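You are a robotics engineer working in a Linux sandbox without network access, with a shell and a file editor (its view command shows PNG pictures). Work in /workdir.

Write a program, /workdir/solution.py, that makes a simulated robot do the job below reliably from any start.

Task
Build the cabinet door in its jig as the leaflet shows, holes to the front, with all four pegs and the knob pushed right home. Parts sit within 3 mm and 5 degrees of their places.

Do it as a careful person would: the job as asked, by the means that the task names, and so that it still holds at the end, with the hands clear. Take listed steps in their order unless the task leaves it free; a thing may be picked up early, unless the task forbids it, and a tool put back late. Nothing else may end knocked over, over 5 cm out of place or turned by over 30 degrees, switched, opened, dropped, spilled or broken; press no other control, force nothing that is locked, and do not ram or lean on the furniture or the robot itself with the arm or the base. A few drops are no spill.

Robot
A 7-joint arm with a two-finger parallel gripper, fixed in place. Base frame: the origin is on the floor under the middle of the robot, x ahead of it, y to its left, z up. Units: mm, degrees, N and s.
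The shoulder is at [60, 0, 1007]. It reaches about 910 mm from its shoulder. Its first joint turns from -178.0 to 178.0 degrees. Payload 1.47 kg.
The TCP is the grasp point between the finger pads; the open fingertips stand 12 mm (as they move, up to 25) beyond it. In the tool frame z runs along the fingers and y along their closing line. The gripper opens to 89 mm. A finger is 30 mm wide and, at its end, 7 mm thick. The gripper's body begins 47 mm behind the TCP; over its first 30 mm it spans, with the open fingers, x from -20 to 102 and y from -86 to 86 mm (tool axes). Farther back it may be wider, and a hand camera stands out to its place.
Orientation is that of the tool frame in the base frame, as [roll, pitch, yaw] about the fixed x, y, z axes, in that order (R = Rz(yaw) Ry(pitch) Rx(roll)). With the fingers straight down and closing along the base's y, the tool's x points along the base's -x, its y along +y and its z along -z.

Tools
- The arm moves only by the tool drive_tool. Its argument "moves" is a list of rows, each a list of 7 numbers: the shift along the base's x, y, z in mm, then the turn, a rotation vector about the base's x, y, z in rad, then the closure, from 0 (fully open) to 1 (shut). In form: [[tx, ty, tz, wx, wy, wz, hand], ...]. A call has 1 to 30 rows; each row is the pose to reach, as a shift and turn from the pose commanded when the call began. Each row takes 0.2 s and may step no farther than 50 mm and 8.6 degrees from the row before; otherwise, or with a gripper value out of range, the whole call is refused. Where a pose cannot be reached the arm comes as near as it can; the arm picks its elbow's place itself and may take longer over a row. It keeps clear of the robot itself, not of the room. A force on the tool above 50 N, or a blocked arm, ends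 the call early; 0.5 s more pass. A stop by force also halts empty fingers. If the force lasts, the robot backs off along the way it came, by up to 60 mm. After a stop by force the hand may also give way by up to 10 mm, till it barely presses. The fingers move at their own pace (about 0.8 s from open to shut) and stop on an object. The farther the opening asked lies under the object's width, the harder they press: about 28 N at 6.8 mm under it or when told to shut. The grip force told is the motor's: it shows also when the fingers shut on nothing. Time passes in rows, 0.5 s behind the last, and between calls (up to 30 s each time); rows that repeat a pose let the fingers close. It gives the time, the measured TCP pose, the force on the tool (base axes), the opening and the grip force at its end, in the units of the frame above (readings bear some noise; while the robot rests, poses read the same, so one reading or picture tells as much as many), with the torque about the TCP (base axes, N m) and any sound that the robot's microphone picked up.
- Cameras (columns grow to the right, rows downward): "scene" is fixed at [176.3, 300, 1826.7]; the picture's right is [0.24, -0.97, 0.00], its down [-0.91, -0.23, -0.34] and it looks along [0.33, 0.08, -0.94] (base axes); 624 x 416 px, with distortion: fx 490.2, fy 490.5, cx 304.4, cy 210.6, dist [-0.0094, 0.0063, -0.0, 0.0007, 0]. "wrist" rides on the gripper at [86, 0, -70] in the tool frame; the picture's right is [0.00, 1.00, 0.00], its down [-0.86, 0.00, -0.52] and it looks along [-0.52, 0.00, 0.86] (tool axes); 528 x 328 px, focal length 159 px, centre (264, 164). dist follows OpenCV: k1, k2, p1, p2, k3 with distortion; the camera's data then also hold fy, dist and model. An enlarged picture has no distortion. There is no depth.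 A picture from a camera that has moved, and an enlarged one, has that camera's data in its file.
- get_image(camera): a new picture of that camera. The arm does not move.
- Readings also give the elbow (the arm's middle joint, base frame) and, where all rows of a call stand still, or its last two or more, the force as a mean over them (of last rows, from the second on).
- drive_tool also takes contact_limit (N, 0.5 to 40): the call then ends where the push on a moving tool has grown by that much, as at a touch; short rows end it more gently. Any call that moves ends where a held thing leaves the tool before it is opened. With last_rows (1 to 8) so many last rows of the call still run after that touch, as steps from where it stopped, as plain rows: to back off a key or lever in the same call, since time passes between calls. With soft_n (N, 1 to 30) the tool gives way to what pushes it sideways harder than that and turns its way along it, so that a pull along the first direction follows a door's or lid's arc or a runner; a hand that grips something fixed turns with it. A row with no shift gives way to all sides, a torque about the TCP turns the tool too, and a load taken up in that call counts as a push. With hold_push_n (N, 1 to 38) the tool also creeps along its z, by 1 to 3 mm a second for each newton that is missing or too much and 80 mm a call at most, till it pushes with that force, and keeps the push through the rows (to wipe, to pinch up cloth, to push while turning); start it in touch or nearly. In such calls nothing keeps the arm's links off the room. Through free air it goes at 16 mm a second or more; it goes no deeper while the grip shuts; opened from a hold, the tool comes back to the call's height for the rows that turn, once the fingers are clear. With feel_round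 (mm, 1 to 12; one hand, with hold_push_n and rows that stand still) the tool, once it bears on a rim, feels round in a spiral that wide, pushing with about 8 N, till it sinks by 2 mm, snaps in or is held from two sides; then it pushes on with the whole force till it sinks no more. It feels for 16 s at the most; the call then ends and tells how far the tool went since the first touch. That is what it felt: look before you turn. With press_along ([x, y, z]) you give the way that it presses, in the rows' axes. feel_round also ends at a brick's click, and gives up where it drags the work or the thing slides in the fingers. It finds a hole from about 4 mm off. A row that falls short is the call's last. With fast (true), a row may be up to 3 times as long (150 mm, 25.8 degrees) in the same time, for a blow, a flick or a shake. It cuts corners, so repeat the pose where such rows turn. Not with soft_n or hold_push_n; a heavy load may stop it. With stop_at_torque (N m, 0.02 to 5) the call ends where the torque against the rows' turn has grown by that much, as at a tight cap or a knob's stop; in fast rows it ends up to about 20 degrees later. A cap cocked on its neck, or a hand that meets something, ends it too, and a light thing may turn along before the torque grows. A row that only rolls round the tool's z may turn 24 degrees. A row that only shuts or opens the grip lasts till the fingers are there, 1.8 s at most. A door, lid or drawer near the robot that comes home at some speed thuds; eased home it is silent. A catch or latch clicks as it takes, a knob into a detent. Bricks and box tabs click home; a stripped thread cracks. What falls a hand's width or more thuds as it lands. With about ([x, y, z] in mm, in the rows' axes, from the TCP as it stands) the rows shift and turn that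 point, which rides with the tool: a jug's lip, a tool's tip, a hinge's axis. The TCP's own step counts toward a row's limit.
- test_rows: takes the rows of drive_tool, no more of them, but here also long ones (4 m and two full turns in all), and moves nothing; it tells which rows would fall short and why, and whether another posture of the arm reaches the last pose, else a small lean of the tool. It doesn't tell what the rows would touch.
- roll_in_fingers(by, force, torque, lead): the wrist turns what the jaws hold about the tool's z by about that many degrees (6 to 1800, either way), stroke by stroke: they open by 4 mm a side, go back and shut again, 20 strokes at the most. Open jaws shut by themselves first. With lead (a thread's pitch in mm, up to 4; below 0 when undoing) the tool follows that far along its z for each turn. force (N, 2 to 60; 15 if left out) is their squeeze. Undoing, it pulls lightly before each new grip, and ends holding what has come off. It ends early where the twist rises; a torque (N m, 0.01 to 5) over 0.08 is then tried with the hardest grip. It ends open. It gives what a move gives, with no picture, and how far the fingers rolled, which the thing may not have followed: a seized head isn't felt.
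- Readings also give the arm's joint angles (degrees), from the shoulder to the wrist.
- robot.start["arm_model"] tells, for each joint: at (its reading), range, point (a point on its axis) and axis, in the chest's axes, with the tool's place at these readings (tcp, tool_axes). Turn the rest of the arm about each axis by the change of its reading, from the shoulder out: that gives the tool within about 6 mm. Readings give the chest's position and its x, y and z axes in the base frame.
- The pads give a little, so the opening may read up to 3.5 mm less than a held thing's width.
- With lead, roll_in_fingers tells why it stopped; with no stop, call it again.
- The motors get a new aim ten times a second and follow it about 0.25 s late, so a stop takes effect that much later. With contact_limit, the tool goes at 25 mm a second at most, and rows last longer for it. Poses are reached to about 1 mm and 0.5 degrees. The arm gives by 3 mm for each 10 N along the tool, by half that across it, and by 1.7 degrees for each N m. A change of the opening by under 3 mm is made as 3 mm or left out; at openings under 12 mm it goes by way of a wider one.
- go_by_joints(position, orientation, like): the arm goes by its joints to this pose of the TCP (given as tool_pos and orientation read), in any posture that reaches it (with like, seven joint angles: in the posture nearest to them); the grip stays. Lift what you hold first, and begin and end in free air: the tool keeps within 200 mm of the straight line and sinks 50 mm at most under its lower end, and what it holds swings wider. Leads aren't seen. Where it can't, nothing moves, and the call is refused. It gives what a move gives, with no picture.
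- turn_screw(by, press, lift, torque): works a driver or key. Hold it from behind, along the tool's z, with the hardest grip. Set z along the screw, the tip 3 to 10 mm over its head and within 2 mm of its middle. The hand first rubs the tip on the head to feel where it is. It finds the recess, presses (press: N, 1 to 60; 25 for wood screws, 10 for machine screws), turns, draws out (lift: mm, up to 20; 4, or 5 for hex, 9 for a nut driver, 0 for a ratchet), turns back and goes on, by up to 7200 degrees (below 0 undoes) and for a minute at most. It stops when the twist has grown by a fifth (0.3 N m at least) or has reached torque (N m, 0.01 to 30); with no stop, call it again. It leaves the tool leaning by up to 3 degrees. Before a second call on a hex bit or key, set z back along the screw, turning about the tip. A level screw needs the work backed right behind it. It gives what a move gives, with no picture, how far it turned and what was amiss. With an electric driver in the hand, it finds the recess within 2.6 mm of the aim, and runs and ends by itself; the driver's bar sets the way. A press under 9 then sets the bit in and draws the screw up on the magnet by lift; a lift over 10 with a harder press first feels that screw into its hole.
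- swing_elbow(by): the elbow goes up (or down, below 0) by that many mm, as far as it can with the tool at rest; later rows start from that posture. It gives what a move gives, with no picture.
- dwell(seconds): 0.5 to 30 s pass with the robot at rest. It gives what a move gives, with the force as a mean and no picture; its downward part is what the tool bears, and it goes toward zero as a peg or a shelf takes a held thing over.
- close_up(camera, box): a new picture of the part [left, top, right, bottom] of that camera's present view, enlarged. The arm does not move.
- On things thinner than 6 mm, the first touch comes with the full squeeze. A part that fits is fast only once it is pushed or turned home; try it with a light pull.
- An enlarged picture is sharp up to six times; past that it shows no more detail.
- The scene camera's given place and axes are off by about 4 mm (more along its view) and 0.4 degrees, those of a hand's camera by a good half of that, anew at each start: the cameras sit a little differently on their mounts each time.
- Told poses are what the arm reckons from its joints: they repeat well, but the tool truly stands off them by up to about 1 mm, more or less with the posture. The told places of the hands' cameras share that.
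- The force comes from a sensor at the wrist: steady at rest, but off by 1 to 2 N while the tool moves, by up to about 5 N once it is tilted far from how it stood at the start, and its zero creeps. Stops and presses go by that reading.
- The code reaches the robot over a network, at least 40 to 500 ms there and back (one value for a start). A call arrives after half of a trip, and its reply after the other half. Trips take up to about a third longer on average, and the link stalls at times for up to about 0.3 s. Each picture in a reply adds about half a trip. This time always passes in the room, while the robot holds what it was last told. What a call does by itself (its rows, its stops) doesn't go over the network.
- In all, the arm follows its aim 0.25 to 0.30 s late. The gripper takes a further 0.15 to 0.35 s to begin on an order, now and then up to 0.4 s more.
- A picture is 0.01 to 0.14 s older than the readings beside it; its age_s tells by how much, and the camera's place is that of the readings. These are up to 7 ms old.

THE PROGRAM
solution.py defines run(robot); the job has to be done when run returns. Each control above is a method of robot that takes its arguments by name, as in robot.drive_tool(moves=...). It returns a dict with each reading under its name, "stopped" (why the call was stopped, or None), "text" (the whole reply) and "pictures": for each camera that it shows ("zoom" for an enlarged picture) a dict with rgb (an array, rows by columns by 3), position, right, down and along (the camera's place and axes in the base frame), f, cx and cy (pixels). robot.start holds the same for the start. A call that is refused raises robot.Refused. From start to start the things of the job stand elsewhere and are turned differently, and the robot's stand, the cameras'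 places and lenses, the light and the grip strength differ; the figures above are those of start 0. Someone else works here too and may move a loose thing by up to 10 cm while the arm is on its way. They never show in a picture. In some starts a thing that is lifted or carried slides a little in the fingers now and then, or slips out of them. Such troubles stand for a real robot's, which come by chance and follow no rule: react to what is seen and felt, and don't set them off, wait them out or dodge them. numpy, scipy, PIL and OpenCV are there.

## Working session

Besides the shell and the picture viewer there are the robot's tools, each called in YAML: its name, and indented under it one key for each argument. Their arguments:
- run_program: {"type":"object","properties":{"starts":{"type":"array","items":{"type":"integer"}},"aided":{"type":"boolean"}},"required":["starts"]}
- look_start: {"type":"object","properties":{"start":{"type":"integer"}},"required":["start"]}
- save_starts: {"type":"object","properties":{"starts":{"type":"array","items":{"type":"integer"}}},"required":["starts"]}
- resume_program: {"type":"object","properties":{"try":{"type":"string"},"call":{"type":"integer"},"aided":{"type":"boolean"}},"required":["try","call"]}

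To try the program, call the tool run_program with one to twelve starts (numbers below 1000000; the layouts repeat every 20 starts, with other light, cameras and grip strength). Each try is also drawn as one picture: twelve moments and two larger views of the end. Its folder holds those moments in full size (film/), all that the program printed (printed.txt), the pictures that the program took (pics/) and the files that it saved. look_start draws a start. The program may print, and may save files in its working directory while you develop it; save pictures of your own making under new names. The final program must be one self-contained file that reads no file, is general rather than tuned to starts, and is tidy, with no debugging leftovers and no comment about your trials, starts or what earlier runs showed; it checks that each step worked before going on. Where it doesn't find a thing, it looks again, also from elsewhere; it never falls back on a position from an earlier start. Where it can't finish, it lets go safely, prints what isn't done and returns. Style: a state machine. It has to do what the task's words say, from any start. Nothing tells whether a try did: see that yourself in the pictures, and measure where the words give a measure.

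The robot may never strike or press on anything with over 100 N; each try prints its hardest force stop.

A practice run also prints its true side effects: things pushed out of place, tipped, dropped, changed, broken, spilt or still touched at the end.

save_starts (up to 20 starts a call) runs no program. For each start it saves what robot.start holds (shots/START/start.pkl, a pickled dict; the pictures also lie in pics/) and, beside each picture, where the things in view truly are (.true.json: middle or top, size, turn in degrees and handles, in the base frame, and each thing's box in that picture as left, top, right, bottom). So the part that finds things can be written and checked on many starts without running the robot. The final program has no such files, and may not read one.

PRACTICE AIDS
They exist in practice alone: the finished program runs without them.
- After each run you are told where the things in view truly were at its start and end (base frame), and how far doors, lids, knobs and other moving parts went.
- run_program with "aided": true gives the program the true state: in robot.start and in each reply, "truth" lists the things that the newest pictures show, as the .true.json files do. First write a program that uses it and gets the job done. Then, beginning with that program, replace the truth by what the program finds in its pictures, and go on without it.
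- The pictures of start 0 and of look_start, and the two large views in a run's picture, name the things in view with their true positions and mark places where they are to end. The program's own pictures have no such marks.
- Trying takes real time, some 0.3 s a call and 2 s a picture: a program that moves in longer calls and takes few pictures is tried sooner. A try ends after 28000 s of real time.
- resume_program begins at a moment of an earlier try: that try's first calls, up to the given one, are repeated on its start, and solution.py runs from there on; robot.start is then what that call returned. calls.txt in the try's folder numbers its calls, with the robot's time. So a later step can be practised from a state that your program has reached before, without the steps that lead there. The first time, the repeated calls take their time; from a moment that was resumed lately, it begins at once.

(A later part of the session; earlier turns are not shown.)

```bash
cd /workdir && cat src/35_hand.py src/37_leaflet.py src/50_arm.py
```

```text
# ---------------------------------------------------------------------------
# The hand, in tool axes
# ---------------------------------------------------------------------------

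FULL_GAP = 88.8


def fingertip(gap):
    """How far the fingertips stand beyond the TCP: they swing on 55 mm links."""
    return np.sqrt(55 ** 2 - (gap / 2 - 8.9) ** 2) - 30.04


@functools.lru_cache(maxsize=None)
def hand_shape(gap):
    tip, pad = fingertip(gap), gap / 2
    solids = [Solid(np.vstack([box_corners(span(42), span(106), [-45]),
                               box_corners(span(70), span(110), [-125])])),
              Solid(np.vstack([ring(44, z, 8)[:, [0, 2, 1]] for z in (-125, -300)])),
              Solid(np.vstack([box_corners([70, 111], span(38), [-60, -100]),
                               box_corners([36], span(20), [-125])])),
              box([-58, -30], span(40), [-118, -76])]
    for side in SIDES:
        solids += [box(span(31), [side * pad, side * (pad + 7)], [tip - 46, tip]),
                   box(span(18), [side * (pad + 7), side * (pad + 13)], [tip - 46, tip - 8]),
                   Solid(np.vstack([box_corners(span(30), [side * (pad + 4), side * (pad + 18)], [tip - 40]),
                                    box_corners(span(30), [side * 14, side * (0.6 * pad + 58)], [-62, -95])]))]
    return Shape(solids)


def hand_at(pose, gap):
    return Thing(hand_shape(round(gap)), pose)


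def downward(yaw=0.0, tilt=0.0):
    """The hand pointing down with its camera toward -y, then tilted to point toward +y, then yawed."""
    return turn(Z, yaw) @ turn(X, tilt) @ frame(-Y, -X, -Z, [0, 0, 0])


# ---------------------------------------------------------------------------
# The parts' kinds, and the leaflet's steps
# ---------------------------------------------------------------------------

@dataclass(eq=False)
class Grip:
    pose: np.ndarray        # the tool's pose on the part
    width: float
    cost: float = 0.0


@dataclass(eq=False)
class Kind:
    shape: Shape
    symmetries: list        # turns that leave it as it is
    rests: list             # turns in which it lies still
    grips: list             # grips in which it can be fitted
    handles: list           # grips in which it can only be moved
    perches: list           # groups of turns in which to set it down for a new grip, the best first
    head: Grip              # where the shut fingers press it home
    mouth: float            # how far from its seat it has to enter an opening
    plug: bool = False      # it is a tight fit and goes in from the front, not from above


@dataclass(eq=False)
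class Step:
    name: str
    kind: Kind
    seat: np.ndarray        # the part's pose on the jig
    part: Thing = None      # the part that sits there


def grip_at(point, attitude, width, depth, aside=0.0, cost=0.0):
    """The grip that has a point `depth` behind the fingertips and `aside` from their middle."""
    return Grip(shift(*point) @ attitude @ shift(-aside, 0, depth - fingertip(width)), width, cost)


def fan(axes, width, points, tilts=range(0, 360, 18), cost=0.0):
    """Grips that close along the x of `axes`, from several directions, with more or less of the pads."""
    pads = [(12, 0), (7, 0), (2.5, 0)] + [(depth, aside * side) for side in SIDES for depth, aside in
                                         ((1.5, 3), (7, 7), (4, 7), (7, 12), (3, 12), (1.5, 14))]
    attitudes = [axes @ downward(yaw, tilt) for yaw in (0, 180) for tilt in tilts]
    return [grip_at(point, attitude, width, depth, aside, cost + 10 * rank + 60 / min(depth, 16 - abs(aside)))
            for rank, point in enumerate(points) for attitude in attitudes for depth, aside in pads]


def turns(axis, count):
    return [turn(axis, 360 * k / count) for k in range(count)]


def yawed(attitudes, count=2):
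    return [yaw @ attitude for attitude in attitudes for yaw in turns(Z, count)]


UPRIGHT = np.eye(4)
HALF_TURNS = [UPRIGHT, turn(Z, 180), turn(X, 180), turn(Y, 180)]
ALONG_X, ALONG_Y, ALONG_Z = UPRIGHT, turn(Z, 90), turn(Y, 90)
SLANTS = np.array([18, 36, 54])     # tilts that lower the camera
KNOB_LEAN = 17.6        # how far the stem of a lying knob points down


def top_grips(top, places, depths):
    return [grip_at([x, 0, top], downward(yaw), 19, depth, cost=abs(x) / 3 + 200 / depth - 200 / depths[0])
            for depth in depths for yaw in (-90, 90) for x in places]


def stiles(shape, mouth):
    along = [[x, 0, 0] for x in (0, 35, -35, 65, -65)]
    handles = (fan(ALONG_Y, 19, along) + fan(ALONG_Y, 19, [[0, 0, z] for z in (12, -12, 20.5, -20.5)])
               + fan(ALONG_Z, 45, along))
    perches = [yawed([UPRIGHT]), yawed([turn(Y, 90), turn(Y, -90)], 4), yawed(turns(X, 4)[1:])]
    return Kind(shape, [UPRIGHT], turns(X, 4), top_grips(22.5, (0, 18, -18), (38, 22, 11)), handles, perches,
                grip_at([0, 0, 22.5], downward(), 0, 0), mouth)


def rails(shape, symmetries):
    grips = top_grips(55, [0], (32, 22, 11))
    for tilts, cost in ((SLANTS, 10), (-SLANTS, 22)):
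        grips += fan(ALONG_Y, 19, [[0, 0, 40]], tilts, cost) + fan(ALONG_X, 45, [[0, 0, 35], [0, 0, 10]], tilts, cost)
    points = [[0, 0, 0], [0, 0, 35]]
    rests = [turn(X, 90), turn(Y, 90), turn(Y, -90)]
    perches = [yawed([turn(Z, 90) @ rests[0], *rests[1:]])]
    return Kind(shape, symmetries, rests, grips, fan(ALONG_X, 45, points) + fan(ALONG_Y, 19, points), perches,
                grip_at([0, 0, 83], downward(), 0, 0), 28)


def panels():
    grips = [grip_at([0, 0, 62.5], downward(yaw, tilt), 6, depth, cost=abs(depth - 46) / 10 + abs(tilt) / 5)
             for depth in (36, 46, 56) for tilt in range(-45, 46, 15) for yaw in (-90, 90)]
    grips += fan(ALONG_Y, 6, [[x, 0, 50] for x in (0, 25, -25)], [0, *SLANTS, *-SLANTS], 25)
    handles = fan(ALONG_Y, 6, [[0, 0, 48], [34, 0, 48], [34, 0, 25]])
    return Kind(PANEL, HALF_TURNS, [turn(X, 90)], grips, handles, [],
                grip_at([0, 0, 62.5], downward(), 0, 0), 146)


def pegs():
    symmetries = [end @ roll for end in turns(Z, 2) for roll in turns(Y, 4)]
    grips = [grip_at([0, -1, z], downward(0, 25), 8, 0, -15, 3 * (z + 2)) for z in np.arange(-2, 3.6, 0.5)]
    handles = fan(ALONG_X, 8, [[0, 0, 0], [0, 9, 0]]) + fan(ALONG_Y, 34, [[0, 0, 0]], (-18, 0, 18), 30)
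    return Kind(PEG, symmetries, [UPRIGHT], grips, handles, [],
                grip_at([0, -17, 0], downward(0, 30), 0, 0, -15), 15, plug=True)


def knobs():
    grips = [grip_at([0, -12, 0], downward(0, tilt), 28, 8, aside, tilt / 3 - 2 * aside)
             for aside in (-2, -9, -12) for tilt in (KNOB_LEAN, 30, 45)]
    return Kind(KNOB, turns(Y, 24), [turn(X, -KNOB_LEAN), turn(X, 90)], grips, fan(ALONG_X, 28, [[0, -12, 0]]),
                [yawed([turn(X, -KNOB_LEAN), turn(X, 9)], 4)], grip_at([0, -20.5, 0], downward(0, 30), 0, 0, -15),
                12, plug=True)


def leaflet():
    """The steps, in their order."""
    end_rail, panel, peg = rails(END_RAIL, turns(X, 2)), panels(), pegs()
    return [Step('hinge stile', stiles(HINGE_STILE, 40), shift(0, 0, 62.5)),
            Step('left rail', end_rail, shift(-RAIL_X, 0, 140)),
            Step('middle rail', rails(MIDDLE_RAIL, HALF_TURNS), shift(0, 0, 140)),
            Step('right rail', end_rail, shift(RAIL_X, 0, 140) @ turn(Z, 180)),
            Step('left panel', panel, shift(-PANEL_X, 0, 139.5)),
            Step('right panel', panel, shift(PANEL_X, 0, 139.5)),
            Step('knob stile', stiles(KNOB_STILE, 28), shift(0, 0, 217.5)),
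            Step('lower left peg', peg, shift(-RAIL_X, -11.5, 70)),
            Step('lower right peg', peg, shift(RAIL_X, -11.5, 70)),
            Step('upper left peg', peg, shift(-RAIL_X, -11.5, 210)),
            Step('upper right peg', peg, shift(RAIL_X, -11.5, 210)),
            Step('knob', knobs(), shift(70, -18, 222))]


# ---------------------------------------------------------------------------
# Moving and looking
# ---------------------------------------------------------------------------

class Trouble(Exception):
    """A step did not work."""


class Limbs:
    """The arm in a posture, as a string of balls."""

    RADIUS = 62.0

    def __init__(self, kinematics, joints):
        self.tool, points, axes = kinematics.forward(joints)
        knees = [points[1], points[3], points[4] - 300 * axes[4], points[4], apply(self.tool, [0, 0, -270])]
        self.centres = np.vstack([np.linspace(a, b, 7) for a, b in zip(knees, knees[1:])])

    def entry(self, eye, points):
        misses = np.linalg.norm(np.cross(unit(points - eye)[:, None], self.centres - eye), axis=2)
        return 1.0 * (misses.min(axis=1) > self.RADIUS)

    def clearance(self, things, enough):
        return min(thing.shape.distance(apply(inv(thing.pose), self.centres), enough + self.RADIUS)
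                   for thing in things) - self.RADIUS


class Arm:
    """The robot's moves. `aim` is the pose commanded, `pose` the pose measured."""

    ROOM = 14.0         # the clearance kept on long ways
    STIFFNESS = 2.0     # N a mm, about
    CLUTTER = patch(shift(z=BENCH_TOP + 45), span(4000), span(4000))       # what may lie about unknown
    # Postures on the way: how much of the first joint's and of the others' turns is done, and how far it is raised.
    DETOURS = [None, (0.5, 0.5, 12), (0, 1, 0), (1, 0, 0), (0, 0.5, 20), (1, 0.5, 20)]

    def __init__(self, robot):
        self.robot, self.kinematics = robot, Kinematics(robot.start)
        self.held = None        # the thing in the fingers
        self.in_hand = None     # its pose in tool axes
        self.snapped = False    # a snap has been heard
        self._note(robot.start)
        self.aim, self.closure = self.pose, 0.0
        self.readings = 1       # on how many readings the aim rests

    def call(self, control, **arguments):
        try:
            return getattr(self.robot, control)(**arguments)
        except self.robot.Refused as refusal:
            raise Trouble(f'{control} was refused: {refusal}') from None

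    def _note(self, reply):
        self.pose = shift(*reply['tool_pos'])
        self.pose[:3, :3] = Rotation.from_euler('xyz', reply['orientation'], degrees=True).as_matrix()
        self.joints, self.force = np.array(reply['joint angles']), np.array(reply['ft_force'])
        self.gap = reply['finger_gap']
        if self.held:
            self.held.pose = self.pose @ self.in_hand

    def _arrive(self, reply, goal):
        """Take in a move's reply; tell whether the move ran to its end."""
        self._note(reply)
        self.snapped |= 'snap' in reply['text']
        touched = 'as much as was asked' in (reply['stopped'] or '')
        if touched:
            way = six_of(inv(self.aim) @ goal)
            share = six_of(inv(self.aim) @ self.pose)[:3] @ way[:3] / max(way[:3] @ way[:3], 1.0)
            self.aim, self.readings = self.aim @ nudge(share * way), 0
        elif reply['stopped'] or 'out of reach' in reply['text']:
            self.aim, self.readings = self.pose, 0
            raise Trouble(reply['stopped'] or 'a pose is out of reach')
        else:
            self.aim = goal
        return not touched

    def rest(self):
        """Take the aim, which shifts when the hand gives way to a touch, from how the tool stands in free air."""
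        self.readings = min(self.readings + 1, 6)
        self.aim = self.aim @ nudge(six_of(inv(self.aim) @ self.pose) / self.readings)

    def follow(self, poses, limit=None):
        """Go through poses, one a row; False if a touch of `limit` N ended the move."""
        options = {'contact_limit': float(limit)} if limit else {}
        for some in np.array_split(poses, 1 + len(poses) // 25):
            rows = [[*(pose - self.aim)[:3, 3].tolist(), *np.radians(six_of(pose @ inv(self.aim))[3:]).tolist(),
                     self.closure] for pose in some]
            if not self._arrive(self.call('drive_tool', moves=rows, **options), some[-1]):
                return False
        return True

    def drive(self, goal, pace=25.0, limit=None):
        """Go straight to a pose at `pace` mm a row."""
        distance, angle = apart(self.aim, goal)
        shares = np.linspace(0, 1, 2 + int(max(distance / pace, angle / 6)))[1:]
        return self.follow([self.aim @ nudge(share * six_of(inv(self.aim) @ goal)) for share in shares], limit)

    def shove(self, way, force, far, idle):
        """Push on by up to `far` mm till a force is felt, keeping to the line while the arm bends; then ease off.

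        `idle` is the force read in free air. Tells whether the force was reached."""
        start, attitude, pushed = self.pose[:3, 3], turned_like(self.aim), False
        for _ in range(int(far / 2 + force)):
            gone, felt = self.pose[:3, 3] - start, self.force - idle
            pushed = -felt @ way >= force
            if pushed or gone @ way > far:
                break
            aside = np.cross(way, np.cross(0.8 * (felt / self.STIFFNESS - gone), way)).clip(-1.5, 1.5)
            ahead = np.clip((force + felt @ way) / self.STIFFNESS, 1.5, 3)
            self.drive(shift(*(aside + ahead * way)) @ self.aim)
        self.drive(shift(*self.pose[:3, 3]) @ attitude, 5)
        return pushed

    def swing(self, first, last):
        """Go from one stop (pose, joints) to the next on the way that even turns of the joints give."""
        misses = [six_of(inv(self.kinematics.forward(joints)[0]) @ pose) for pose, joints in (first, last)]

        def pose_at(share):
            joints = first[1] + share * (last[1] - first[1])
            return self.kinematics.forward(joints)[0] @ nudge(misses[0] + share * (misses[1] - misses[0]))

        shares = np.linspace(0, 1, 25)
        rows = np.cumsum([0] + [max(np.divide(apart(pose_at(a), pose_at(b)), [40, 7]))
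                                for a, b in zip(shares, shares[1:])])
        self.follow([pose_at(np.interp(row, rows, shares)) for row in np.linspace(0, rows[-1], 2 + int(rows[-1]))[1:]])

    def set_gap(self, gap):
        closure = float(np.clip(1 - gap / FULL_GAP, 0, 1))
        if closure != self.closure:
            self.closure = closure
            self.drive(self.aim)

    def clearance(self, pose, things, enough):
        """The clearance of the hand and of what it holds at a pose, up to `enough`."""
        enough = hand_at(pose, self.gap).clearance(things, enough)
        return Thing(self.held.shape, pose @ self.in_hand).clearance(things, enough) if self.held else enough

    def _roomy(self, pose, things):
        """Whether the hand is well clear at a pose, and what it holds would be clear after sliding down."""
        return (self.clearance(pose, [self.CLUTTER, *things], self.ROOM) >= self.ROOM
                and not (self.held and self.clearance(shift(z=-25) @ pose, things, 0) < 0))

    def _exits(self, pose, joints, things):
        """The roomy stops (pose, joints) at a pose, straight above it, and above it toward the robot."""
        stops, least = [(pose, joints)], self.clearance(pose, things, 0.5) - 0.5
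        for way in (Z, Z - 0.6 * unit(pose[:3, 3] * [1, 1, 0])):
            raised = joints
            for rise in (25, 50, 85, 125, 170, 220, 280):
                above = shift(*(rise * way)) @ pose
                raised = self.kinematics.solve(above, raised, relax=False)
                if raised is None or self.clearance(above, things, 0) < least:
                    break
                stops.append((above, raised))
            else:
                break
        return [stop for stop in stops if self._roomy(stop[0], things)]

    def _swings_freely(self, first, last, things):
        count = 3 + int(np.abs((last - first) * [3, 3, 2, 2, 1.5, 1.5, 1]).max() / 6)
        path = (Limbs(self.kinematics, joints) for joints in np.linspace(first, last, count))
        return all(self._roomy(limbs.tool, things) and limbs.clearance(things, self.ROOM) > self.ROOM - 0.1
                   for limbs in path)

    def _route(self, goal, things):
        """The stops of a free way to a pose: over the present one, perhaps a detour, and over the goal."""
        ups = self._exits(self.aim, self.joints, things)
        postures = sorted(self.kinematics.postures(goal),
                          key=lambda entry: entry[0] + 0.015 * np.abs(entry[1] - self.joints).max())
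        for _, posture in postures:
            downs = self._exits(goal, posture, things)
            pairs = sorted(itertools.product(ups, downs), key=lambda pair: pair[0][0][2, 3] + pair[1][0][2, 3])
            for detour, (up, down) in itertools.product(self.DETOURS, pairs):
                stops = [up, down]
                if detour:
                    slewed, bent, raised = detour
                    between = up[1] + np.r_[slewed, [bent] * 6] * (down[1] - up[1]) - raised * np.eye(7)[1]
                    stops.insert(1, (self.kinematics.forward(between)[0], between))
                if all(self._swings_freely(a[1], b[1], things) for a, b in zip(stops, stops[1:])):
                    return stops
        raise Trouble('there is no free way' if postures else 'a pose is out of reach')

    def travel(self, goal, things):
        """Go to a pose through free air: up, across and down, as low as things allow."""
        self.rest()
        stops = self._route(goal, things)
        if apart(self.aim, stops[0][0])[0] > 1:
            self.drive(stops[0][0])
        for first, last in zip(stops, stops[1:]):
            self.swing(first, last)
        planned, present = (self.kinematics.forward(joints)[1][3] for joints in (stops[-1][1], self.joints))
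        if np.linalg.norm(planned - present) > 50 and present[2] < planned[2]:
            self._arrive(self.call('swing_elbow', by=float(planned[2] - present[2] + 10)), self.aim)
        self.rest()
        if apart(self.aim, goal)[0] > 2:
            self.drive(goal, 15)
            self.rest()


class Eyes:
    def __init__(self, robot, arm):
        self.arm = arm
        self.mounts = {'wrist': Mount(), 'scene': Mount()}
        self.whole = {name: View(robot.start['pictures'][name], mount) for name, mount in self.mounts.items()}
        self.on_hand = inv(arm.pose) @ self.whole['wrist'].told

    def look(self, camera, points, border=8.0):
        """An enlarged picture of these points and `border` mm round them."""
        arm, whole = self.arm, self.whole[camera]
        in_the_way = [hand_at(arm.pose, arm.gap)]
        if camera == 'wrist':
            whole.told = arm.pose @ self.on_hand
        else:
            in_the_way.append(Limbs(arm.kinematics, arm.joints))
        pixels, depth = whole.project(np.asarray(points, float))
        room = border * whole.focal[0] / np.maximum(depth[:, None], 50)
        low = (pixels - room).min(axis=0).clip(0, whole.size)
        high = (pixels + room).max(axis=0).clip(0, whole.size)
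        half = whole.size / 2 * np.clip(((high - low) / whole.size).max(), 1 / 6, 0.99)
        middle = np.clip((low + high) / 2, half, whole.size - half)
        frame_box = np.r_[middle - half, middle + half].round().astype(int).tolist()
        picture = arm.call('close_up', camera=camera, box=frame_box)['pictures']['zoom']
        return View(picture, self.mounts[camera], in_the_way)
```

```bash
cd /workdir && cat src/60_bench.py src/65_plan.py
```

```text
# ---------------------------------------------------------------------------
# What is known about the bench
# ---------------------------------------------------------------------------

SEEN = 0.3      # the rating from which on a thing counts as seen


def first(entry):
    return entry[0]


def find_level(views, shape, area, things):
    """The fixture of a shape that stands on an area, or None."""
    swarm = Swarm(views, shape, [area, *things])
    poses = swarm.climb(swarm.scatter([UPRIGHT], area), free=False)
    rating, thing = max((swarm.examine(pose @ yaw, level=True) for pose in poses[:4] for yaw in turns(Z, 2)), key=first)
    return thing if rating > SEEN else None


def hollowness(views, thing, others):
    """Above zero if the views show dark where a thing should have holes and grooves; below if they don't."""
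    total = 0.0
    for view, (middle, outward, across) in itertools.product(views, HOLLOWS[thing.shape]):
        points = apply(thing.pose, middle + np.outer([-6.8, 6.8, -1.5, 0, 1.5], across))
        pixels, depth = view.project(points)
        facing = unit(view.pose[:3, 3] - points[3]) @ thing.pose[:3, :3] @ outward
        if facing > max(0.2, 0.35 * depth[3] / view.focal[0]) and view.shows(points, others).all():
            light = view.read(view.image, pixels).mean(axis=1)
            total += np.clip((light[:2].min() - light[2:].min()) / 5 - 1, -1, 1)
    return total


class Bench:
    def __init__(self, jig, steps):
        self.jig, self.steps = jig, steps
        self.kinds = {step.kind.shape: step.kind for step in steps}
        self.top = patch(jig.pose, [-480, 680], [-215, 165])
        self.bounds = Thing(Shape([box(span(3000), [-230, 900], [-300, 0]),
                                   box(span(3000), [165, 900], [0, 270])]), jig.pose)
        self.fixtures = {JIG: jig}
        self.loose = []
        self.phantoms = []      # parts that were not there at a closer look

    @property
    def door(self):
        return [step.part for step in self.steps if step.part]

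    def things(self, but=None):
        return [thing for thing in [*self.fixtures.values(), *self.door, *self.loose] if thing is not but]

    def obstacles(self, but=None):
        return [self.bounds] + self.things(but)

    def stock(self, kind):
        return [part for part in self.loose if part.shape is kind.shape]

    def missing(self, kind):
        return sum(step.kind is kind and not step.part for step in self.steps) - len(self.stock(kind))

    def slots(self, shape):
        """The fixture that holds parts of a shape, and their seats on it."""
        if shape in (END_RAIL, MIDDLE_RAIL):
            return self.fixtures[RAIL_RACK], [shift(0, y, 89) for y in ((-80, 80) if shape is END_RAIL else [0])]
        if shape is PANEL:
            return self.fixtures[PANEL_RACK], [shift(0, y, 68.5) for y in (-35, 35)]
        if shape is PEG:
            return self.fixtures[TRAY], [shift(x, 0, 26) for x in range(-95, 40, 10)]
        return self.fixtures[TRAY], [shift(82.5, 0, 32.5) @ turn(X, -90)] if shape is KNOB else []

    def settled(self, part):
        """The pose in which a part lies level on what is right under it, or None."""
        kind, attitude, others = self.kinds[part.shape], turned_like(part.pose), self.obstacles(but=part)
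        ups = [(attitude @ symmetry @ inv(rest))[:3, 2] for rest in kind.rests for symmetry in kind.symmetries]
        up = max(ups, key=lambda up: up[2])
        lean = np.degrees(np.arccos(min(up[2], 1)))
        pose = shift(*part.place[:2]) @ resting(part.shape, turn(unit(np.cross(up, Z)), lean) @ attitude)
        levels = np.unique(np.round(4 * np.concatenate([fixture.corners[:, 2] for fixture in self.fixtures.values()])))
        for level in levels[np.abs(levels / 4 + pose[2, 3] - part.place[2]) < 6] / 4:
            if lean < 35 and abs(Thing(part.shape, shift(z=level - 3) @ pose).clearance(others, 0) + 3) < 0.4:
                return shift(z=level) @ pose
        return None

    # -- Bringing it up to date --

    def let_settle(self, part):
        pose = self.settled(part)
        part.pose = part.pose if pose is None else pose

    def find_fixtures(self, views):
        """Find the racks and the tray, and bring the views in line with them; tell whether all are found."""
        new = [shape for shape in (RAIL_RACK, PANEL_RACK, TRAY) if shape not in self.fixtures]
        for shape in new:
            if fixture := find_level(views, shape, self.top, self.obstacles()):
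                if shape is PANEL_RACK:     # it is square, and its slots run along the jig
                    fixture.pose = min((fixture.pose @ yaw for yaw in turns(Z, 4)),
                                       key=lambda pose: apart(pose, self.jig.pose)[1])
                self.fixtures[shape] = fixture
        doubts = {view.mount: doubt(0.7, 0.2) for view in views}
        doubts.update({self.fixtures[shape]: doubt([2, 2, 0.3], [0, 0, 1]) for shape in new if shape in self.fixtures})
        measure(views, list(self.fixtures.values()), self.things(), doubts, 3)
        return len(self.fixtures) == 4

    def sightings(self, swarm, poses):
        """(rating, part) for what the views show near these poses, lying level or not."""
        found = []
        for pose in poses:
            rating, part = swarm.examine(pose, level=False)
            found.append((0.85 * rating, part))
            rack, seats = self.slots(swarm.shape)
            levels = [rack.pose @ seat @ symmetry for seat in seats for symmetry in HALF_TURNS]
            levels = [level for level in levels if np.all(np.less(apart(level, part.pose), [5, 3]))]
            level = levels[0] if levels else self.settled(part)
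            if level is not None:
                found.append(swarm.examine(shift(*(part.pose - level)[:2, 3]) @ level, level=True))
        return found

    def add(self, swarm, poses, least):
        """Add the missing parts that the views show near these poses."""
        found = []
        for rating, part in self.sightings(swarm, poses):
            disproved = sum(phantom.shape is part.shape and apart(phantom.pose, part.pose)[0] < 8
                            for phantom in self.phantoms)
            found.append((rating * 0.8 ** disproved, part))
        for rating, part in sorted(found, key=first, reverse=True):
            counted = any(other.shape.distance(apply(inv(other.pose), [part.place]), 1) < 1 for other in self.loose)
            apart_enough = not counted and part.clearance(self.loose, 0) > -3
            if rating > least and self.missing(self.kinds[part.shape]) and apart_enough:
                self.loose.append(part)

    def right_way(self, views, part, shape, known):
        """(score, pose) for the half turn in which a shape's holes and grooves best suit the views of a part."""
        poses = [part.pose @ flip for flip in HALF_TURNS]
        scores = [hollowness(views, Thing(shape, pose), self.things(but=part))
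                  + 0.2 * np.diag(inv(self.jig.pose) @ pose)[1:3].sum() for pose in poses]
        scores[0] += part in known and shape is part.shape
        return max(zip(scores, poses), key=first)

    def take_stock(self, views):
        """Find all loose parts anew: where they were, in their slots, or anywhere on the bench."""
        for part in self.loose[:]:
            rating, seen = Swarm(views, part.shape, self.obstacles(but=part)).examine(part.pose, level=True)
            if rating < 1.3 * SEEN or np.abs(seen.corners - part.corners).max() > 3 or part in self.phantoms:
                self.loose.remove(part)
        known, kinds = self.loose[:], sorted(self.kinds.values(), key=lambda kind: -kind.shape.radius)
        for anywhere, least in ((False, 0.8 * SEEN), (True, 1.4 * SEEN), (True, SEEN)):
            for kind in kinds:
                rack, seats = self.slots(kind.shape)
                if self.missing(kind) and (anywhere or seats and kind.shape is not PEG):
                    swarm = Swarm(views, kind.shape, self.obstacles())
                    self.add(swarm, swarm.climb(swarm.scatter(kind.rests, self.top, 40), free=True) if anywhere
                             else [rack.pose @ seat for seat in seats], least)
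        pair = [part for part in self.loose if part.shape in (HINGE_STILE, KNOB_STILE)]
        shapes = max(itertools.permutations([part.shape for part in pair]), key=lambda shapes: sum(
            self.right_way(views, part, shape, known)[0] for part, shape in zip(pair, shapes)))
        for part, shape in zip(pair, shapes):
            part.shape = shape
        for part in self.loose:
            if part.shape in HOLLOWS:
                part.pose = self.right_way(views, part, part.shape, known)[1]

    def confirm(self, views, part):
        """Measure a loose part anew; tell whether it is there."""
        swarm = Swarm(views, part.shape, self.obstacles(but=part))
        self.loose.remove(part)
        found = self.sightings(swarm, [part.pose])
        if max(found, key=first)[0] < 0.55:
            strays = CHANCE.normal(size=(2, 3000, 3)) * CHANCE.random((3000, 1))
            guesses = part.pose @ nudges(12 * strays[0], 12 * strays[1] / part.shape.levers)
            found += [(0.9 * rating, seen) for rating, seen in self.sightings(swarm, swarm.climb(guesses, True)[:4])]
        self.loose.append(part)
        rating, seen = max(found, key=first)
        if rating > 0.8 * SEEN:
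            part.pose = seen.pose
        else:
            self.phantoms.append(part)
        return part not in self.phantoms


# ---------------------------------------------------------------------------
# Planning: which part to take, in which grip, and where to put it
# ---------------------------------------------------------------------------

HOVER = 60.0        # how far behind a grip the hand stops to look
STAND_OFF = 7.0     # how far before an opening a part is lined up
SPARE_PLACES = list(itertools.product((0, -30, 30, -100, 100), (-110, -95, -125, -80, -140, -155)))   # before the jig


@dataclass(eq=False)
class Berth:
    """A place for a part, and the way into it, in the axes of the thing that takes it."""

    host: Thing
    seat: np.ndarray
    way: np.ndarray
    mouth: float            # how far from the seat the part has to enter
    lead: np.ndarray        # from where it is brought before the mouth
    final: bool = False     # it is the part's place in the door

    def __post_init__(self):
        self.nominal = self.host.pose

    def pose(self, out=0.0):
        return self.host.pose @ shift(*(-out * self.way)) @ self.seat

    @property
    def inward(self):
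        return self.host.pose[:3, :3] @ self.way

    @property
    def porch(self):
        return self.host.pose @ shift(*(self.lead - (self.mouth + STAND_OFF) * self.way)) @ self.seat

    def proud(self, part):
        """How far a part is from being right in."""
        return (self.seat[:3, 3] - apply(inv(self.host.pose), part.place)) @ self.way

    def holds(self, part, slack=0.0):
        """Whether a part is in the mouth, or within `slack` mm of it."""
        return apart(part.pose, self.pose())[0] < self.mouth + slack


@dataclass(eq=False)
class Plan:
    part: Thing
    start: np.ndarray       # the part's pose, among those that its symmetry allows
    grip: Grip
    berth: Berth = None
    gap: float = 0.0        # the opening with which the hand comes to the part

    def pick(self):
        return self.start @ self.grip.pose

    @property
    def hover(self):
        return self.pick @ shift(z=-HOVER)


def slant_cost(tool):
    """A hand is best that closes level and points down, or else away from the robot."""
    return 20 * (1 + tool[2, 2]) + 60 * abs(tool[2, 1]) + 20 * max(0, -tool[:2, 2] @ unit(tool[:2, 3]))


def turning_cost(a, b):
    return 2 * (3 - np.sum(a[:3, :3] * b[:3, :3]))


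def moving_cost(a, b):
    turning = turning_cost(a, b)
    return turning + 3 * (turning > 0.1) + np.linalg.norm((a - b)[:3, 3]) / 30


def cheapest(options, surcharge):
    """Of (cost, option) pairs, the one that costs least with its surcharge, or (inf, None)."""
    best = (np.inf, None)
    for cost, option in sorted(options, key=first):
        if cost >= best[0]:
            break
        cost += surcharge(option)
        if cost < best[0]:
            best = (cost, option)
    return best


class Planner:
    """Plans the next move of one of the leaflet's steps."""

    def __init__(self, arm, bench, step):
        self.arm, self.bench, self.step = arm, bench, step
        self.strains = {}
        door = joined(bench.door, bench.jig.pose) if bench.door else copy.copy(bench.jig)
        self.home = Berth(door, step.seat, Y if step.kind.plug else -Z, step.kind.mouth, -50 * Y, final=True)

    def strain(self, pose):
        """What it costs the arm to reach a pose; infinite if it can't."""
        key = (*(pose[:3, :3] * 8).round().ravel(), *(pose[:3, 3] / 6).round())
        if key not in self.strains:
            kinematics, fixed = self.arm.kinematics, [self.bench.bounds, *self.bench.door]
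            self.strains[key] = min([max(0.0, cost - 15) / 2 for cost, joints in kinematics.postures(pose)
                                     if Limbs(kinematics, joints).clearance(fixed, 16) > 15], default=np.inf)
        return self.strains[key]

    def opening(self, part, pose, grip):
        """The widest useful opening with which the hand gets to and from a part at a pose, or 0."""
        tool, others = pose @ grip.pose, self.bench.obstacles(but=part)
        if tool[2, 2] > 0.1 or hand_at(tool, grip.width).clearance(others, 1) < 1:
            return 0
        others.append(Thing(part.shape, pose))
        for room in (16, 10, 5):
            gap = max(grip.width + room, 13)
            if all(hand_at(tool @ shift(z=-back), gap).clearance(others, 1) >= 1 for back in (0, 12, 30, HOVER)):
                return gap
        return 0

    def barred(self, part, poses):
        """Whether another loose part is in a part's way at one of these poses."""
        others = [other for other in self.bench.loose if other is not part]
        return any(Thing(part.shape, pose).clearance(others, 0) < -2.5 for pose in poses)

    def placing_cost(self, part, grip, berth, short=0.0):
        """What it costs to bring a part to within `short` mm of its seat; infinite if the hand can't."""
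        if not self.opening(part, berth.pose(short), grip):
            return np.inf
        cost = max(self.strain(pose @ grip.pose) for pose in (berth.porch, berth.pose(berth.mouth + STAND_OFF)))
        slid = shift(z=25) @ berth.pose(berth.mouth + STAND_OFF) @ grip.pose
        return cost + 12 * (cost < np.inf and self.strain(slid) == np.inf)

    def spare_places(self, part, attitude):
        """(room, berth) for a part on the bench, the roomiest first."""
        berths = [Berth(copy.copy(self.bench.jig), shift(x, y) @ resting(part.shape, attitude), -Z, 0, 20 * Z)
                  for x, y in SPARE_PLACES]
        rooms = [Thing(part.shape, berth.pose()).clearance(self.bench.things(but=part), 45) for berth in berths]
        return sorted(zip(rooms, berths), key=lambda entry: -entry[0])

    def perches(self, part):
        """Groups of berths where a part can be set down for a new grip, the best first."""
        rack, seats = self.bench.slots(part.shape)
        others = [thing for thing in self.bench.things(but=part) if thing is not rack]
        yield [Berth(copy.copy(rack), seat @ yaw, -Z, 0 if part.shape is PEG else 28, 20 * Z)
               for seat in seats for yaw in turns(Z, 2)
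               if part.shape is not KNOB and Thing(part.shape, rack.pose @ seat).clearance(others, 5) >= 5]
        for attitudes in self.bench.kinds[part.shape].perches:
            yield [berth for attitude in attitudes for room, berth in self.spare_places(part, attitude)[:2] if room > 6]

    def _best(self, parts, grips, berths, useful=lambda berth: True):
        """The cheapest plan that takes one of the parts to one of the useful berths, or None."""
        useful = functools.lru_cache(maxsize=None)(useful)

        def berth_cost(part, grip, berth):
            cost = self.placing_cost(part, grip, berth)
            return cost if cost < np.inf and useful(berth) else np.inf

        @functools.lru_cache(maxsize=None)
        def placing(part, grip):
            return cheapest([(slant_cost(berth.pose() @ grip.pose), berth) for berth in berths],
                            lambda berth: berth_cost(part, grip, berth))

        def surcharge(plan):
            plan.gap = self.opening(plan.part, plan.start, plan.grip)
            if not plan.gap:
                return np.inf
            cost, plan.berth = placing(plan.part, plan.grip)
            if plan.berth:
                cost += turning_cost(plan.start, plan.berth.pose()) + 2 * (plan.grip.width + 16 - plan.gap)
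                cost += max(self.strain(plan.hover), self.strain(plan.pick))
            return cost

        parts = [part for part in parts if not self.barred(part, [shift(z=z) @ part.pose for z in range(6, 70, 4)])]
        grips = [grip for grip in grips if any(berth.seat[2] @ grip.pose[:, 2] < 0.1 for berth in berths)]
        plans = [Plan(part, part.pose @ symmetry, grip)
                 for part in parts for symmetry in self.bench.kinds[part.shape].symmetries for grip in grips]
        options = [(plan.grip.cost + slant_cost(plan.pick) + moving_cost(self.arm.pose, plan.pick), plan)
                   for plan in plans if plan.pick[2, 2] < 0.1]
        return cheapest(options, surcharge)[1]

    def _homeward(self, parts, groups):
        """A plan to the door, else to a perch from which one leads on, among so many groups; or None."""
        way_in = [self.home.pose(out) for out in np.arange(0, self.home.mouth + 2 * STAND_OFF, 4)]
        plan = self._best([part for part in parts if not self.barred(part, way_in)], self.step.kind.grips, [self.home])
        for part in parts:
            for rank, berths in zip(range(0 if plan else groups), self.perches(part)):
                if plan := self._via(part, berths, [part], rank):
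                    break
        return plan

    def _via(self, part, berths, wanted, groups):
        """A plan that takes a part to one of the berths, such that a wanted part can then be brought home."""
        def leads_on(berth):
            pose, part.pose = part.pose, berth.pose()
            self.bench.let_settle(part)
            plan = self._homeward(wanted, groups)
            part.pose = pose
            return plan is not None

        return self._best([part], self.bench.kinds[part.shape].handles, berths, leads_on)

    def plan(self):
        """Bring a part of the step's kind nearer to the door, or else move a part that is in its way."""
        parts = self.bench.stock(self.step.kind)
        if plan := self._homeward(parts, 4):
            return plan
        seated = Thing(self.step.kind.shape, self.home.pose())
        for other in self.bench.loose:
            if other.clearance([seated] + [part for part in parts if part is not other], 25) < 25:
                for berths in self.perches(other):
                    if plan := self._via(other, berths, parts, 3):
                        return plan
        raise Trouble(f'there is no way to grip the {self.step.name}')

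    def plan_set_down(self):
        """The plan that puts the part in the hand where it can be gripped anew, or None."""
        arm = self.arm
        grips = [Grip(symmetry @ inv(arm.in_hand), arm.gap) for symmetry in self.bench.kinds[arm.held.shape].symmetries]
        for berths in self.perches(arm.held):
            options = [(slant_cost(berth.pose() @ grip.pose), Plan(arm.held, arm.pose @ inv(grip.pose), grip, berth))
                       for grip in grips for berth in berths]
            if plan := cheapest(options, lambda plan: self.placing_cost(plan.part, plan.grip, plan.berth, 4))[1]:
                return plan
        return None
```

```bash
cd /workdir && cat tools/test_sight.py tools/mksights.py tools/data.py dev/trace.py dev/fault.py mk.sh tools/lg.sh
```

```text
exec(open('/workdir/tools/data.py').read())
TRUE_NAMES = {'HINGE_STILE': 'hinge stile', 'KNOB_STILE': 'knob stile', 'END_RAIL': 'end rail', 'MIDDLE_RAIL': 'middle rail', 'PANEL': 'door panel', 'PEG': 'square peg', 'KNOB': 'wooden knob'}
def setup(start,d):
    r=Replay.__new__(Replay); r.start,r.calls,r.k=start,d['calls'],0
    b=Builder(r); T=lambda n,p:Thing(globals()[n],p)
    for n,(p,g) in d['mounts'].items(): b.eyes.mounts[n].pose,b.eyes.mounts[n].grey=p,g
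    B=b.bench=Bench(T(*d['fixtures'][0]),b.steps)
    for n,p in d['fixtures'][1:]: B.fixtures[globals()[n]]=T(n,p)
    for s,e in zip(b.steps,d['door']): s.part=T(*e)
    part=T(d['name'],d['pose']); B.loose=[T(*e) for e in d['loose']]+[part]; b.step=b.steps[len(d['door'])]
    a=b.arm; a.pose,a.gap,a.joints=d['tool'],d['gap'],d['joints']
    n,nom,*rest=d['berth']; b.plan=Plan(part,part.pose,None,Berth(T(n,nom) if n else joined(B.door,nom),*rest))
    if d['held']: a.held,a.in_hand=part,inv(a.pose)@part.pose
    return b,part
if __name__=='__main__':
  rng=np.random.default_rng(1)
  for run in sys.argv[2:]:
    start,S=pickle.load(open(f'/workdir/runs/{run}/sights.pkl','rb')); out=[]; t=time.time()
    for d in S[:45]:
        if sys.argv[1]=='slide' and not d['held']: continue
        b,part=setup(start,d); J=b.bench.jig.pose
        if sys.argv[1]=='slide':
            k=min(1,part.shape.radius/70); st=rng.uniform(-1,1,3)*[22*k,22*k,14]
            part.pose=b.arm.pose@shift(z=15)@nudge([st[0],0,st[1],0,st[2],0])@shift(z=-15)@inv(b.arm.pose)@d['result']; b.arm.in_hand=inv(b.arm.pose)@part.pose
        sh=[]; s0=b.sight; b.sight=lambda *a:(sh.append(s0(*a)),sh[-1])[1]
        try: b.sight_held() if d['held'] else b.sight_seated()
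        except Trouble: pass
        except EndOfRecord: continue
        dd=apply(inv(b.plan.berth.host.pose),part.place)-apply(inv(d['host']),d['result'][:3,3])
        e=lambda p:min([(p-x['centre'])@J[:3,:3] for c in d['calls'] for x in c[2]['truth'] if x['name']==TRUE_NAMES[d['name']]],key=np.linalg.norm,default=np.zeros(3)).round(1)
        if np.abs(dd).max()>1.2 or sh[0]<0.45: print(run,d['k'],d['name'],d['held'],'%.2f>%.2f'%(d['share'],sh[0]),'old',e(d['result'][:3,3]),'new',e(part.place),'%.1f deg'%apart(part.pose,d['result'])[1],st.round() if sys.argv[1]=='slide' else '')
        out.append(dd)
    print(run,len(out),'%.0fs'%(time.time()-t),np.median(np.abs(out),axis=0),flush=True)
# dump the inputs of every sight() of a run, by replaying it with its own source
exec(open('/workdir/tools/replay.py').read())
for run in sys.argv[1:]:
    g=upto(run,0); N={id(v):k for k,v in g.items() if isinstance(v,g['Shape'])}; out=[]; r=Replay(run); old=g['Builder'].sight
    def sight(self,part,*a):
        be=self.plan.berth; k=r.k; arm=self.arm
        d=dict(k=k,name=N[id(part.shape)],pose=part.pose,held=arm.held is part,tool=arm.pose,gap=arm.gap,joints=arm.joints,mounts={n:(m.pose,m.grey) for n,m in self.eyes.mounts.items()},
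               fixtures=[(N[id(t.shape)],t.pose) for t in self.bench.fixtures.values()],door=[(N[id(t.shape)],t.pose) for t in self.bench.door],loose=[(N[id(t.shape)],t.pose) for t in self.bench.loose if t is not part],
               berth=(N.get(id(be.host.shape)),be.nominal,be.seat,be.way,be.mouth,be.lead,be.final))
        s=old(self,part,*a); d.update(share=s,result=part.pose,host=be.host.pose,calls=r.calls[k:r.k]); out.append(d); return s
    g['Builder'].sight=sight
    try: g['run'](r)
    except (EndOfRecord,AssertionError) as e: print('end',repr(e))
    pickle.dump((r.start,out),open(f'/workdir/runs/{run}/sights.pkl','wb')); print(run,len(out))
import pickle, glob, sys, time
sys.path.insert(0,'/workdir/tools')
from mont import mont
for f in sorted(glob.glob('/workdir/src/*.py'))+['/workdir/dev/draw.py']:
    exec(compile(open(f).read(),f,'exec'))
np.set_printoptions(precision=2,suppress=True,linewidth=160)
def load(s,run='006'):
    return pickle.load(open(f'/workdir/runs/{run}_start{s}/log.pkl','rb'))
STARTS=[1,6,7,8,10,12,14,17]
import json
def pics(run):
    out=[]
    for f in sorted(glob.glob(f'/workdir/runs/{run}/pics/*_zoom.json')):
        j=json.load(open(f)); j['rgb']=cv2.imread(f[:-4]+'png')[...,::-1]; out.append(j)
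    return out
def record(run):
    f=open(f'/workdir/runs/{run}/rec.pkl','rb'); out=[]
    try:
        while True: out.append(pickle.load(f))
    except EOFError: return out
class EndOfRecord(BaseException): pass
class Replay:
    class Refused(Exception): pass
    def __init__(self,run):
        r=record(run); self.start=r[0]; self.calls=r[1:]; self.k=0
    def __getattr__(self,name):
        def f(**a):
            if self.k>=len(self.calls): raise EndOfRecord()
            c,_,reply=self.calls[self.k]; self.k+=1
            assert c==name,(self.k,c,name)
            return reply
        return f
# ======================= dev tracing (not part of the program) =======================
import pickle, time, traceback, sys, re
np.set_printoptions(precision=2, suppress=True, linewidth=200)
_REC = open('rec.pkl', 'wb'); _LOG = open('log.txt', 'w'); _B = [None]; _N = [0]; _CALLS = [0]; _TRUTH = [None]; _NOW = []; _VIEWS = []
NAMES = {id(v): k for k, v in list(globals().items()) if isinstance(v, Shape)}
TRUE_NAMES = {'HINGE_STILE': 'hinge stile', 'KNOB_STILE': 'knob stile', 'END_RAIL': 'end rail', 'MIDDLE_RAIL': 'middle rail', 'PANEL': 'door panel', 'PEG': 'square peg', 'KNOB': 'wooden knob'}
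def log(*a):
    print(*a, file=_LOG); _LOG.flush()
def _J():
    b = _B[0]
    return b.bench.jig.pose if b and b.bench else np.eye(4)
def _name(t):
    return NAMES.get(id(getattr(t, 'shape', None)), 'door')
def _truth(r):
    if r.get('truth'):
        J = _J(); old = _TRUTH[0] or set()
        now = {'%s %s y%.0f t%.0f' % (t['name'], apply(inv(J), t['centre']).round(1), (t['yaw'] - heading(J[:3, 0]) + 180) % 360 - 180, t.get('tilt', -1)) for t in r['truth'] if 'centre' in t}
        for s in sorted(now - old): log('      TRUE', s)
        _TRUTH[0] = old | now
        _NOW.extend(t for t in r['truth'] if 'centre' in t)
def _err(part):
    c = [(part.place - t['centre']) @ _J()[:3, :3] for t in _NOW if t['name'] == TRUE_NAMES.get(_name(part))]
    if not c: return 'err ?'
    e = min(c, key=np.linalg.norm)
    return ('ERR %s' if np.linalg.norm(e) > 2.5 else 'err %s') % e.round(1)
_call = Arm.call
def call(self, control, **a):
    _CALLS[0] += 1
    r = _call(self, control, **a)
    J = _J()
    pickle.dump((control, a, r if control == 'close_up' else {k: v for k, v in r.items() if k != 'pictures'}), _REC); _REC.flush()
    if 'tool_pos' in r and control not in ('close_up', 'get_image'):
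        extra = ''; del _NOW[:]; del _VIEWS[:]
        if control == 'drive_tool':
            m = np.array(a['moves'][-1]); extra = 'n%d %s r%.0f %s' % (len(a['moves']), (m[:3] @ J[:3, :3]).round(1), np.degrees(np.linalg.norm(m[3:6])), {k: v for k, v in a.items() if k != 'moves'} or '')
        known = ('time', 'tool_pos', 'orientation', 'ft_force', 'moment', 'finger_gap', 'gripper_force', 'joint angles', 'elbow', 'chest', 'mean', 'joints allow')
        text = ' / '.join(l for l in r['text'].splitlines() if not l.startswith(known))
        text = re.sub('the force on the tool changed by as much as was asked[^/]*', 'touch ', text)
        log('   #%d t%.0f' % (_CALLS[0], r['time']), control[:5], extra, '->', apply(inv(J), r['tool_pos']).round(1), 'F', (np.array(r['ft_force']) @ J[:3, :3]).round().astype(int), 'gap', r['finger_gap'], text[:260], np.round(r['joint angles']).astype(int) if control != 'drive_tool' or 'reach' in text else '')
    _truth(r)
    return r
Arm.call = call
_look = Eyes.look
def look(self, *a, **k):
    _VIEWS.append(_look(self, *a, **k)); return _VIEWS[-1]
Eyes.look = look
def _draw(views, traced, things):
    _N[0] += 1
    ims = [overlay(v, traced, things) for v in views[:4]]
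    h = max(i.shape[0] for i in ims)
    cv2.imwrite('m%03d.jpg' % _N[0], np.hstack([np.pad(i, ((0, h - i.shape[0]), (0, 0), (0, 0))) for i in ims]), [1, 92])
def _moved(u, p):
    J = _J()
    return '%s at %s d %s %s' % (_name(u), apply(inv(J), u.place).round(1), ((u.place - p[:3, 3]) @ J[:3, :3]).round(1), (six_of(u.pose @ inv(p))[3:] @ J[:3, :3]).round(1))
_sight = Builder.sight
def sight(self, part, *a, **k):
    p = part.pose; del _VIEWS[:]
    s = _sight(self, part, *a, **k); host = self.plan.berth.host
    _draw(_VIEWS, [part, host], [host] + [t for t in self.bench.things() if t not in self.bench.door and t.shape is not host.shape])
    log('  M%03d sight %.2f' % (_N[0], s), _moved(part, p), _err(part), 'host', six_of(inv(self.plan.berth.nominal) @ host.pose).round(1), 'proud %.1f' % self.plan.berth.proud(part))
    return s
Builder.sight = sight
_confirm = Bench.confirm
def confirm(self, views, part):
    p = part.pose; del _RATED[:]
    s = _confirm(self, views, part)
    _draw(views, [part], self.things())
    log('  M%03d confirm' % _N[0], s, ' '.join(_RATED), _moved(part, p), _err(part))
    return s
Bench.confirm = confirm
_RATED = []
_examine = Swarm.examine
def examine(self, pose, level):
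    r, t = _examine(self, pose, level); t.r = r; _RATED.append('%.0f%s' % (100 * r, '' if level else '/')); return r, t
Swarm.examine = examine
_take = Bench.take_stock
def take_stock(self, views):
    old = self.loose[:]
    _take(self, views)
    _draw([views[k] for k in (0, -3, -5, -2)], self.things(), self.things())
    log('  M%03d stock' % _N[0], len(self.loose), 'mounts', [six_of(m.pose).round(1) for m in _B[0].eyes.mounts.values()], 'MISSING %s' % [NAMES[id(k.shape)] for k in self.kinds.values() if self.missing(k)] if len(self.loose) + len(self.door) < 12 else '')
    for part in self.loose:
        if part not in old or 'ERR' in _err(part): log('  found' if part not in old else '  kept', _name(part), '%.2f' % part.r, six_of(inv(_J()) @ part.pose).round(), _err(part))
Bench.take_stock = take_stock
_init = Builder.__init__
def init(self, robot):
    _init(self, robot); _B[0] = self; pickle.dump(robot.start, _REC)
Builder.__init__ = init
def _wrap(name):
    f = getattr(Builder, name)
    @functools.wraps(f)
    def g(self, *a, **k):
        log('==', name, self.step.name if self.step else '', 'cpu %.0f' % time.process_time(),
            'grip w%d c%.0f gap %d %s %s' % (self.plan.grip.width, self.plan.grip.cost, self.plan.gap, (inv(_J()) @ self.plan.pick)[:3, 2].round(2), 'HOME' if self.plan.berth.final else 'perch') if name == 'grasp' else '')
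        try: return f(self, *a, **k)
        except Trouble as t:
            log('!! TROUBLE', t); raise
        except Exception:
            log('!! CRASH', traceback.format_exc()); raise
    setattr(Builder, name, g)
for _n in 'find_jig calibrate survey approach grasp fit press check inspect recover finish give_up look_around carry release drag let_go'.split():
    if hasattr(Builder, _n): _wrap(_n)
# ======================= dev: own releases on the way, to test the recovery =======================
_F = {'rng': None, 'rows': None, 'todo': None}
def _frng(arm):
    if _F['rng'] is None:
        _F['rng'] = np.random.default_rng(int(np.asarray(arm.robot.start['pictures']['scene']['rgb']).sum()) % 100000 + FAULT_SEED)
    return _F['rng']
FAULT_SEED = 0
def FAULT_STEPS(rng):
    return {int(rng.choice([0, 6])), int(rng.choice([1, 2, 3])), int(rng.choice([4, 5])), int(rng.choice([7, 8, 9, 10, 11, 11]))}
_carry = Builder.carry
@functools.wraps(_carry)
def carry(self):
    arm = self.arm; rng = _frng(arm)
    if _F['todo'] is None: _F['todo'] = FAULT_STEPS(rng)
    k = self.steps.index(self.step)
    if k in _F['todo']:
        _F['todo'].remove(k)
        rows = []
        real = (arm.aim, arm.joints, arm.pose)
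        def follow(poses, limit=None):
            rows.extend(poses); arm.aim = poses[-1]; return True
        def nocall(*a, **k): raise StopIteration
        arm.follow, arm.call = follow, nocall
        try: self.go(self.plan.berth.porch @ inv(arm.in_hand))
        except StopIteration: pass
        finally: del arm.follow, arm.call
        arm.aim = real[0]
        n = int(rng.integers(1, len(rows) + 1))
        arm.follow(rows[:n])
        log('** own release of', self.step.name, 'at', apply(inv(_J()), arm.held.place).round(), n, len(rows))
        part, arm.held = arm.held, None
        arm.set_gap(arm.gap + 8); arm.set_gap(0); arm.held = part
        raise Trouble('the held thing left the tool')
    return _carry(self)
Builder.carry = carry
#!/bin/sh
# ./mk.sh dev [extra files] -> traced build; ./mk.sh -> final build
cd /workdir
if [ "$1" = dev ]; then shift; cat src/*.py dev/draw.py dev/trace.py "$@" > solution.py; else cat src/*.py > solution.py; fi
python3 -m py_compile solution.py && rm -rf __pycache__
#!/bin/sh
# lg.sh run from to : log lines between calls
grep -v TRUE /workdir/runs/$1/log.txt | awk -v a=$2 -v b=$3 '/^   #/{n=substr($1,2)+0} n>=a && n<=b' | sed "s/'contact_limit': /L/; s/ r0.0//; s/drive //; s/  */ /g; s/\[ /[/g; s/ \]/]/g; s/stopped in row/row/" | cut -c1-${4:-200}
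```

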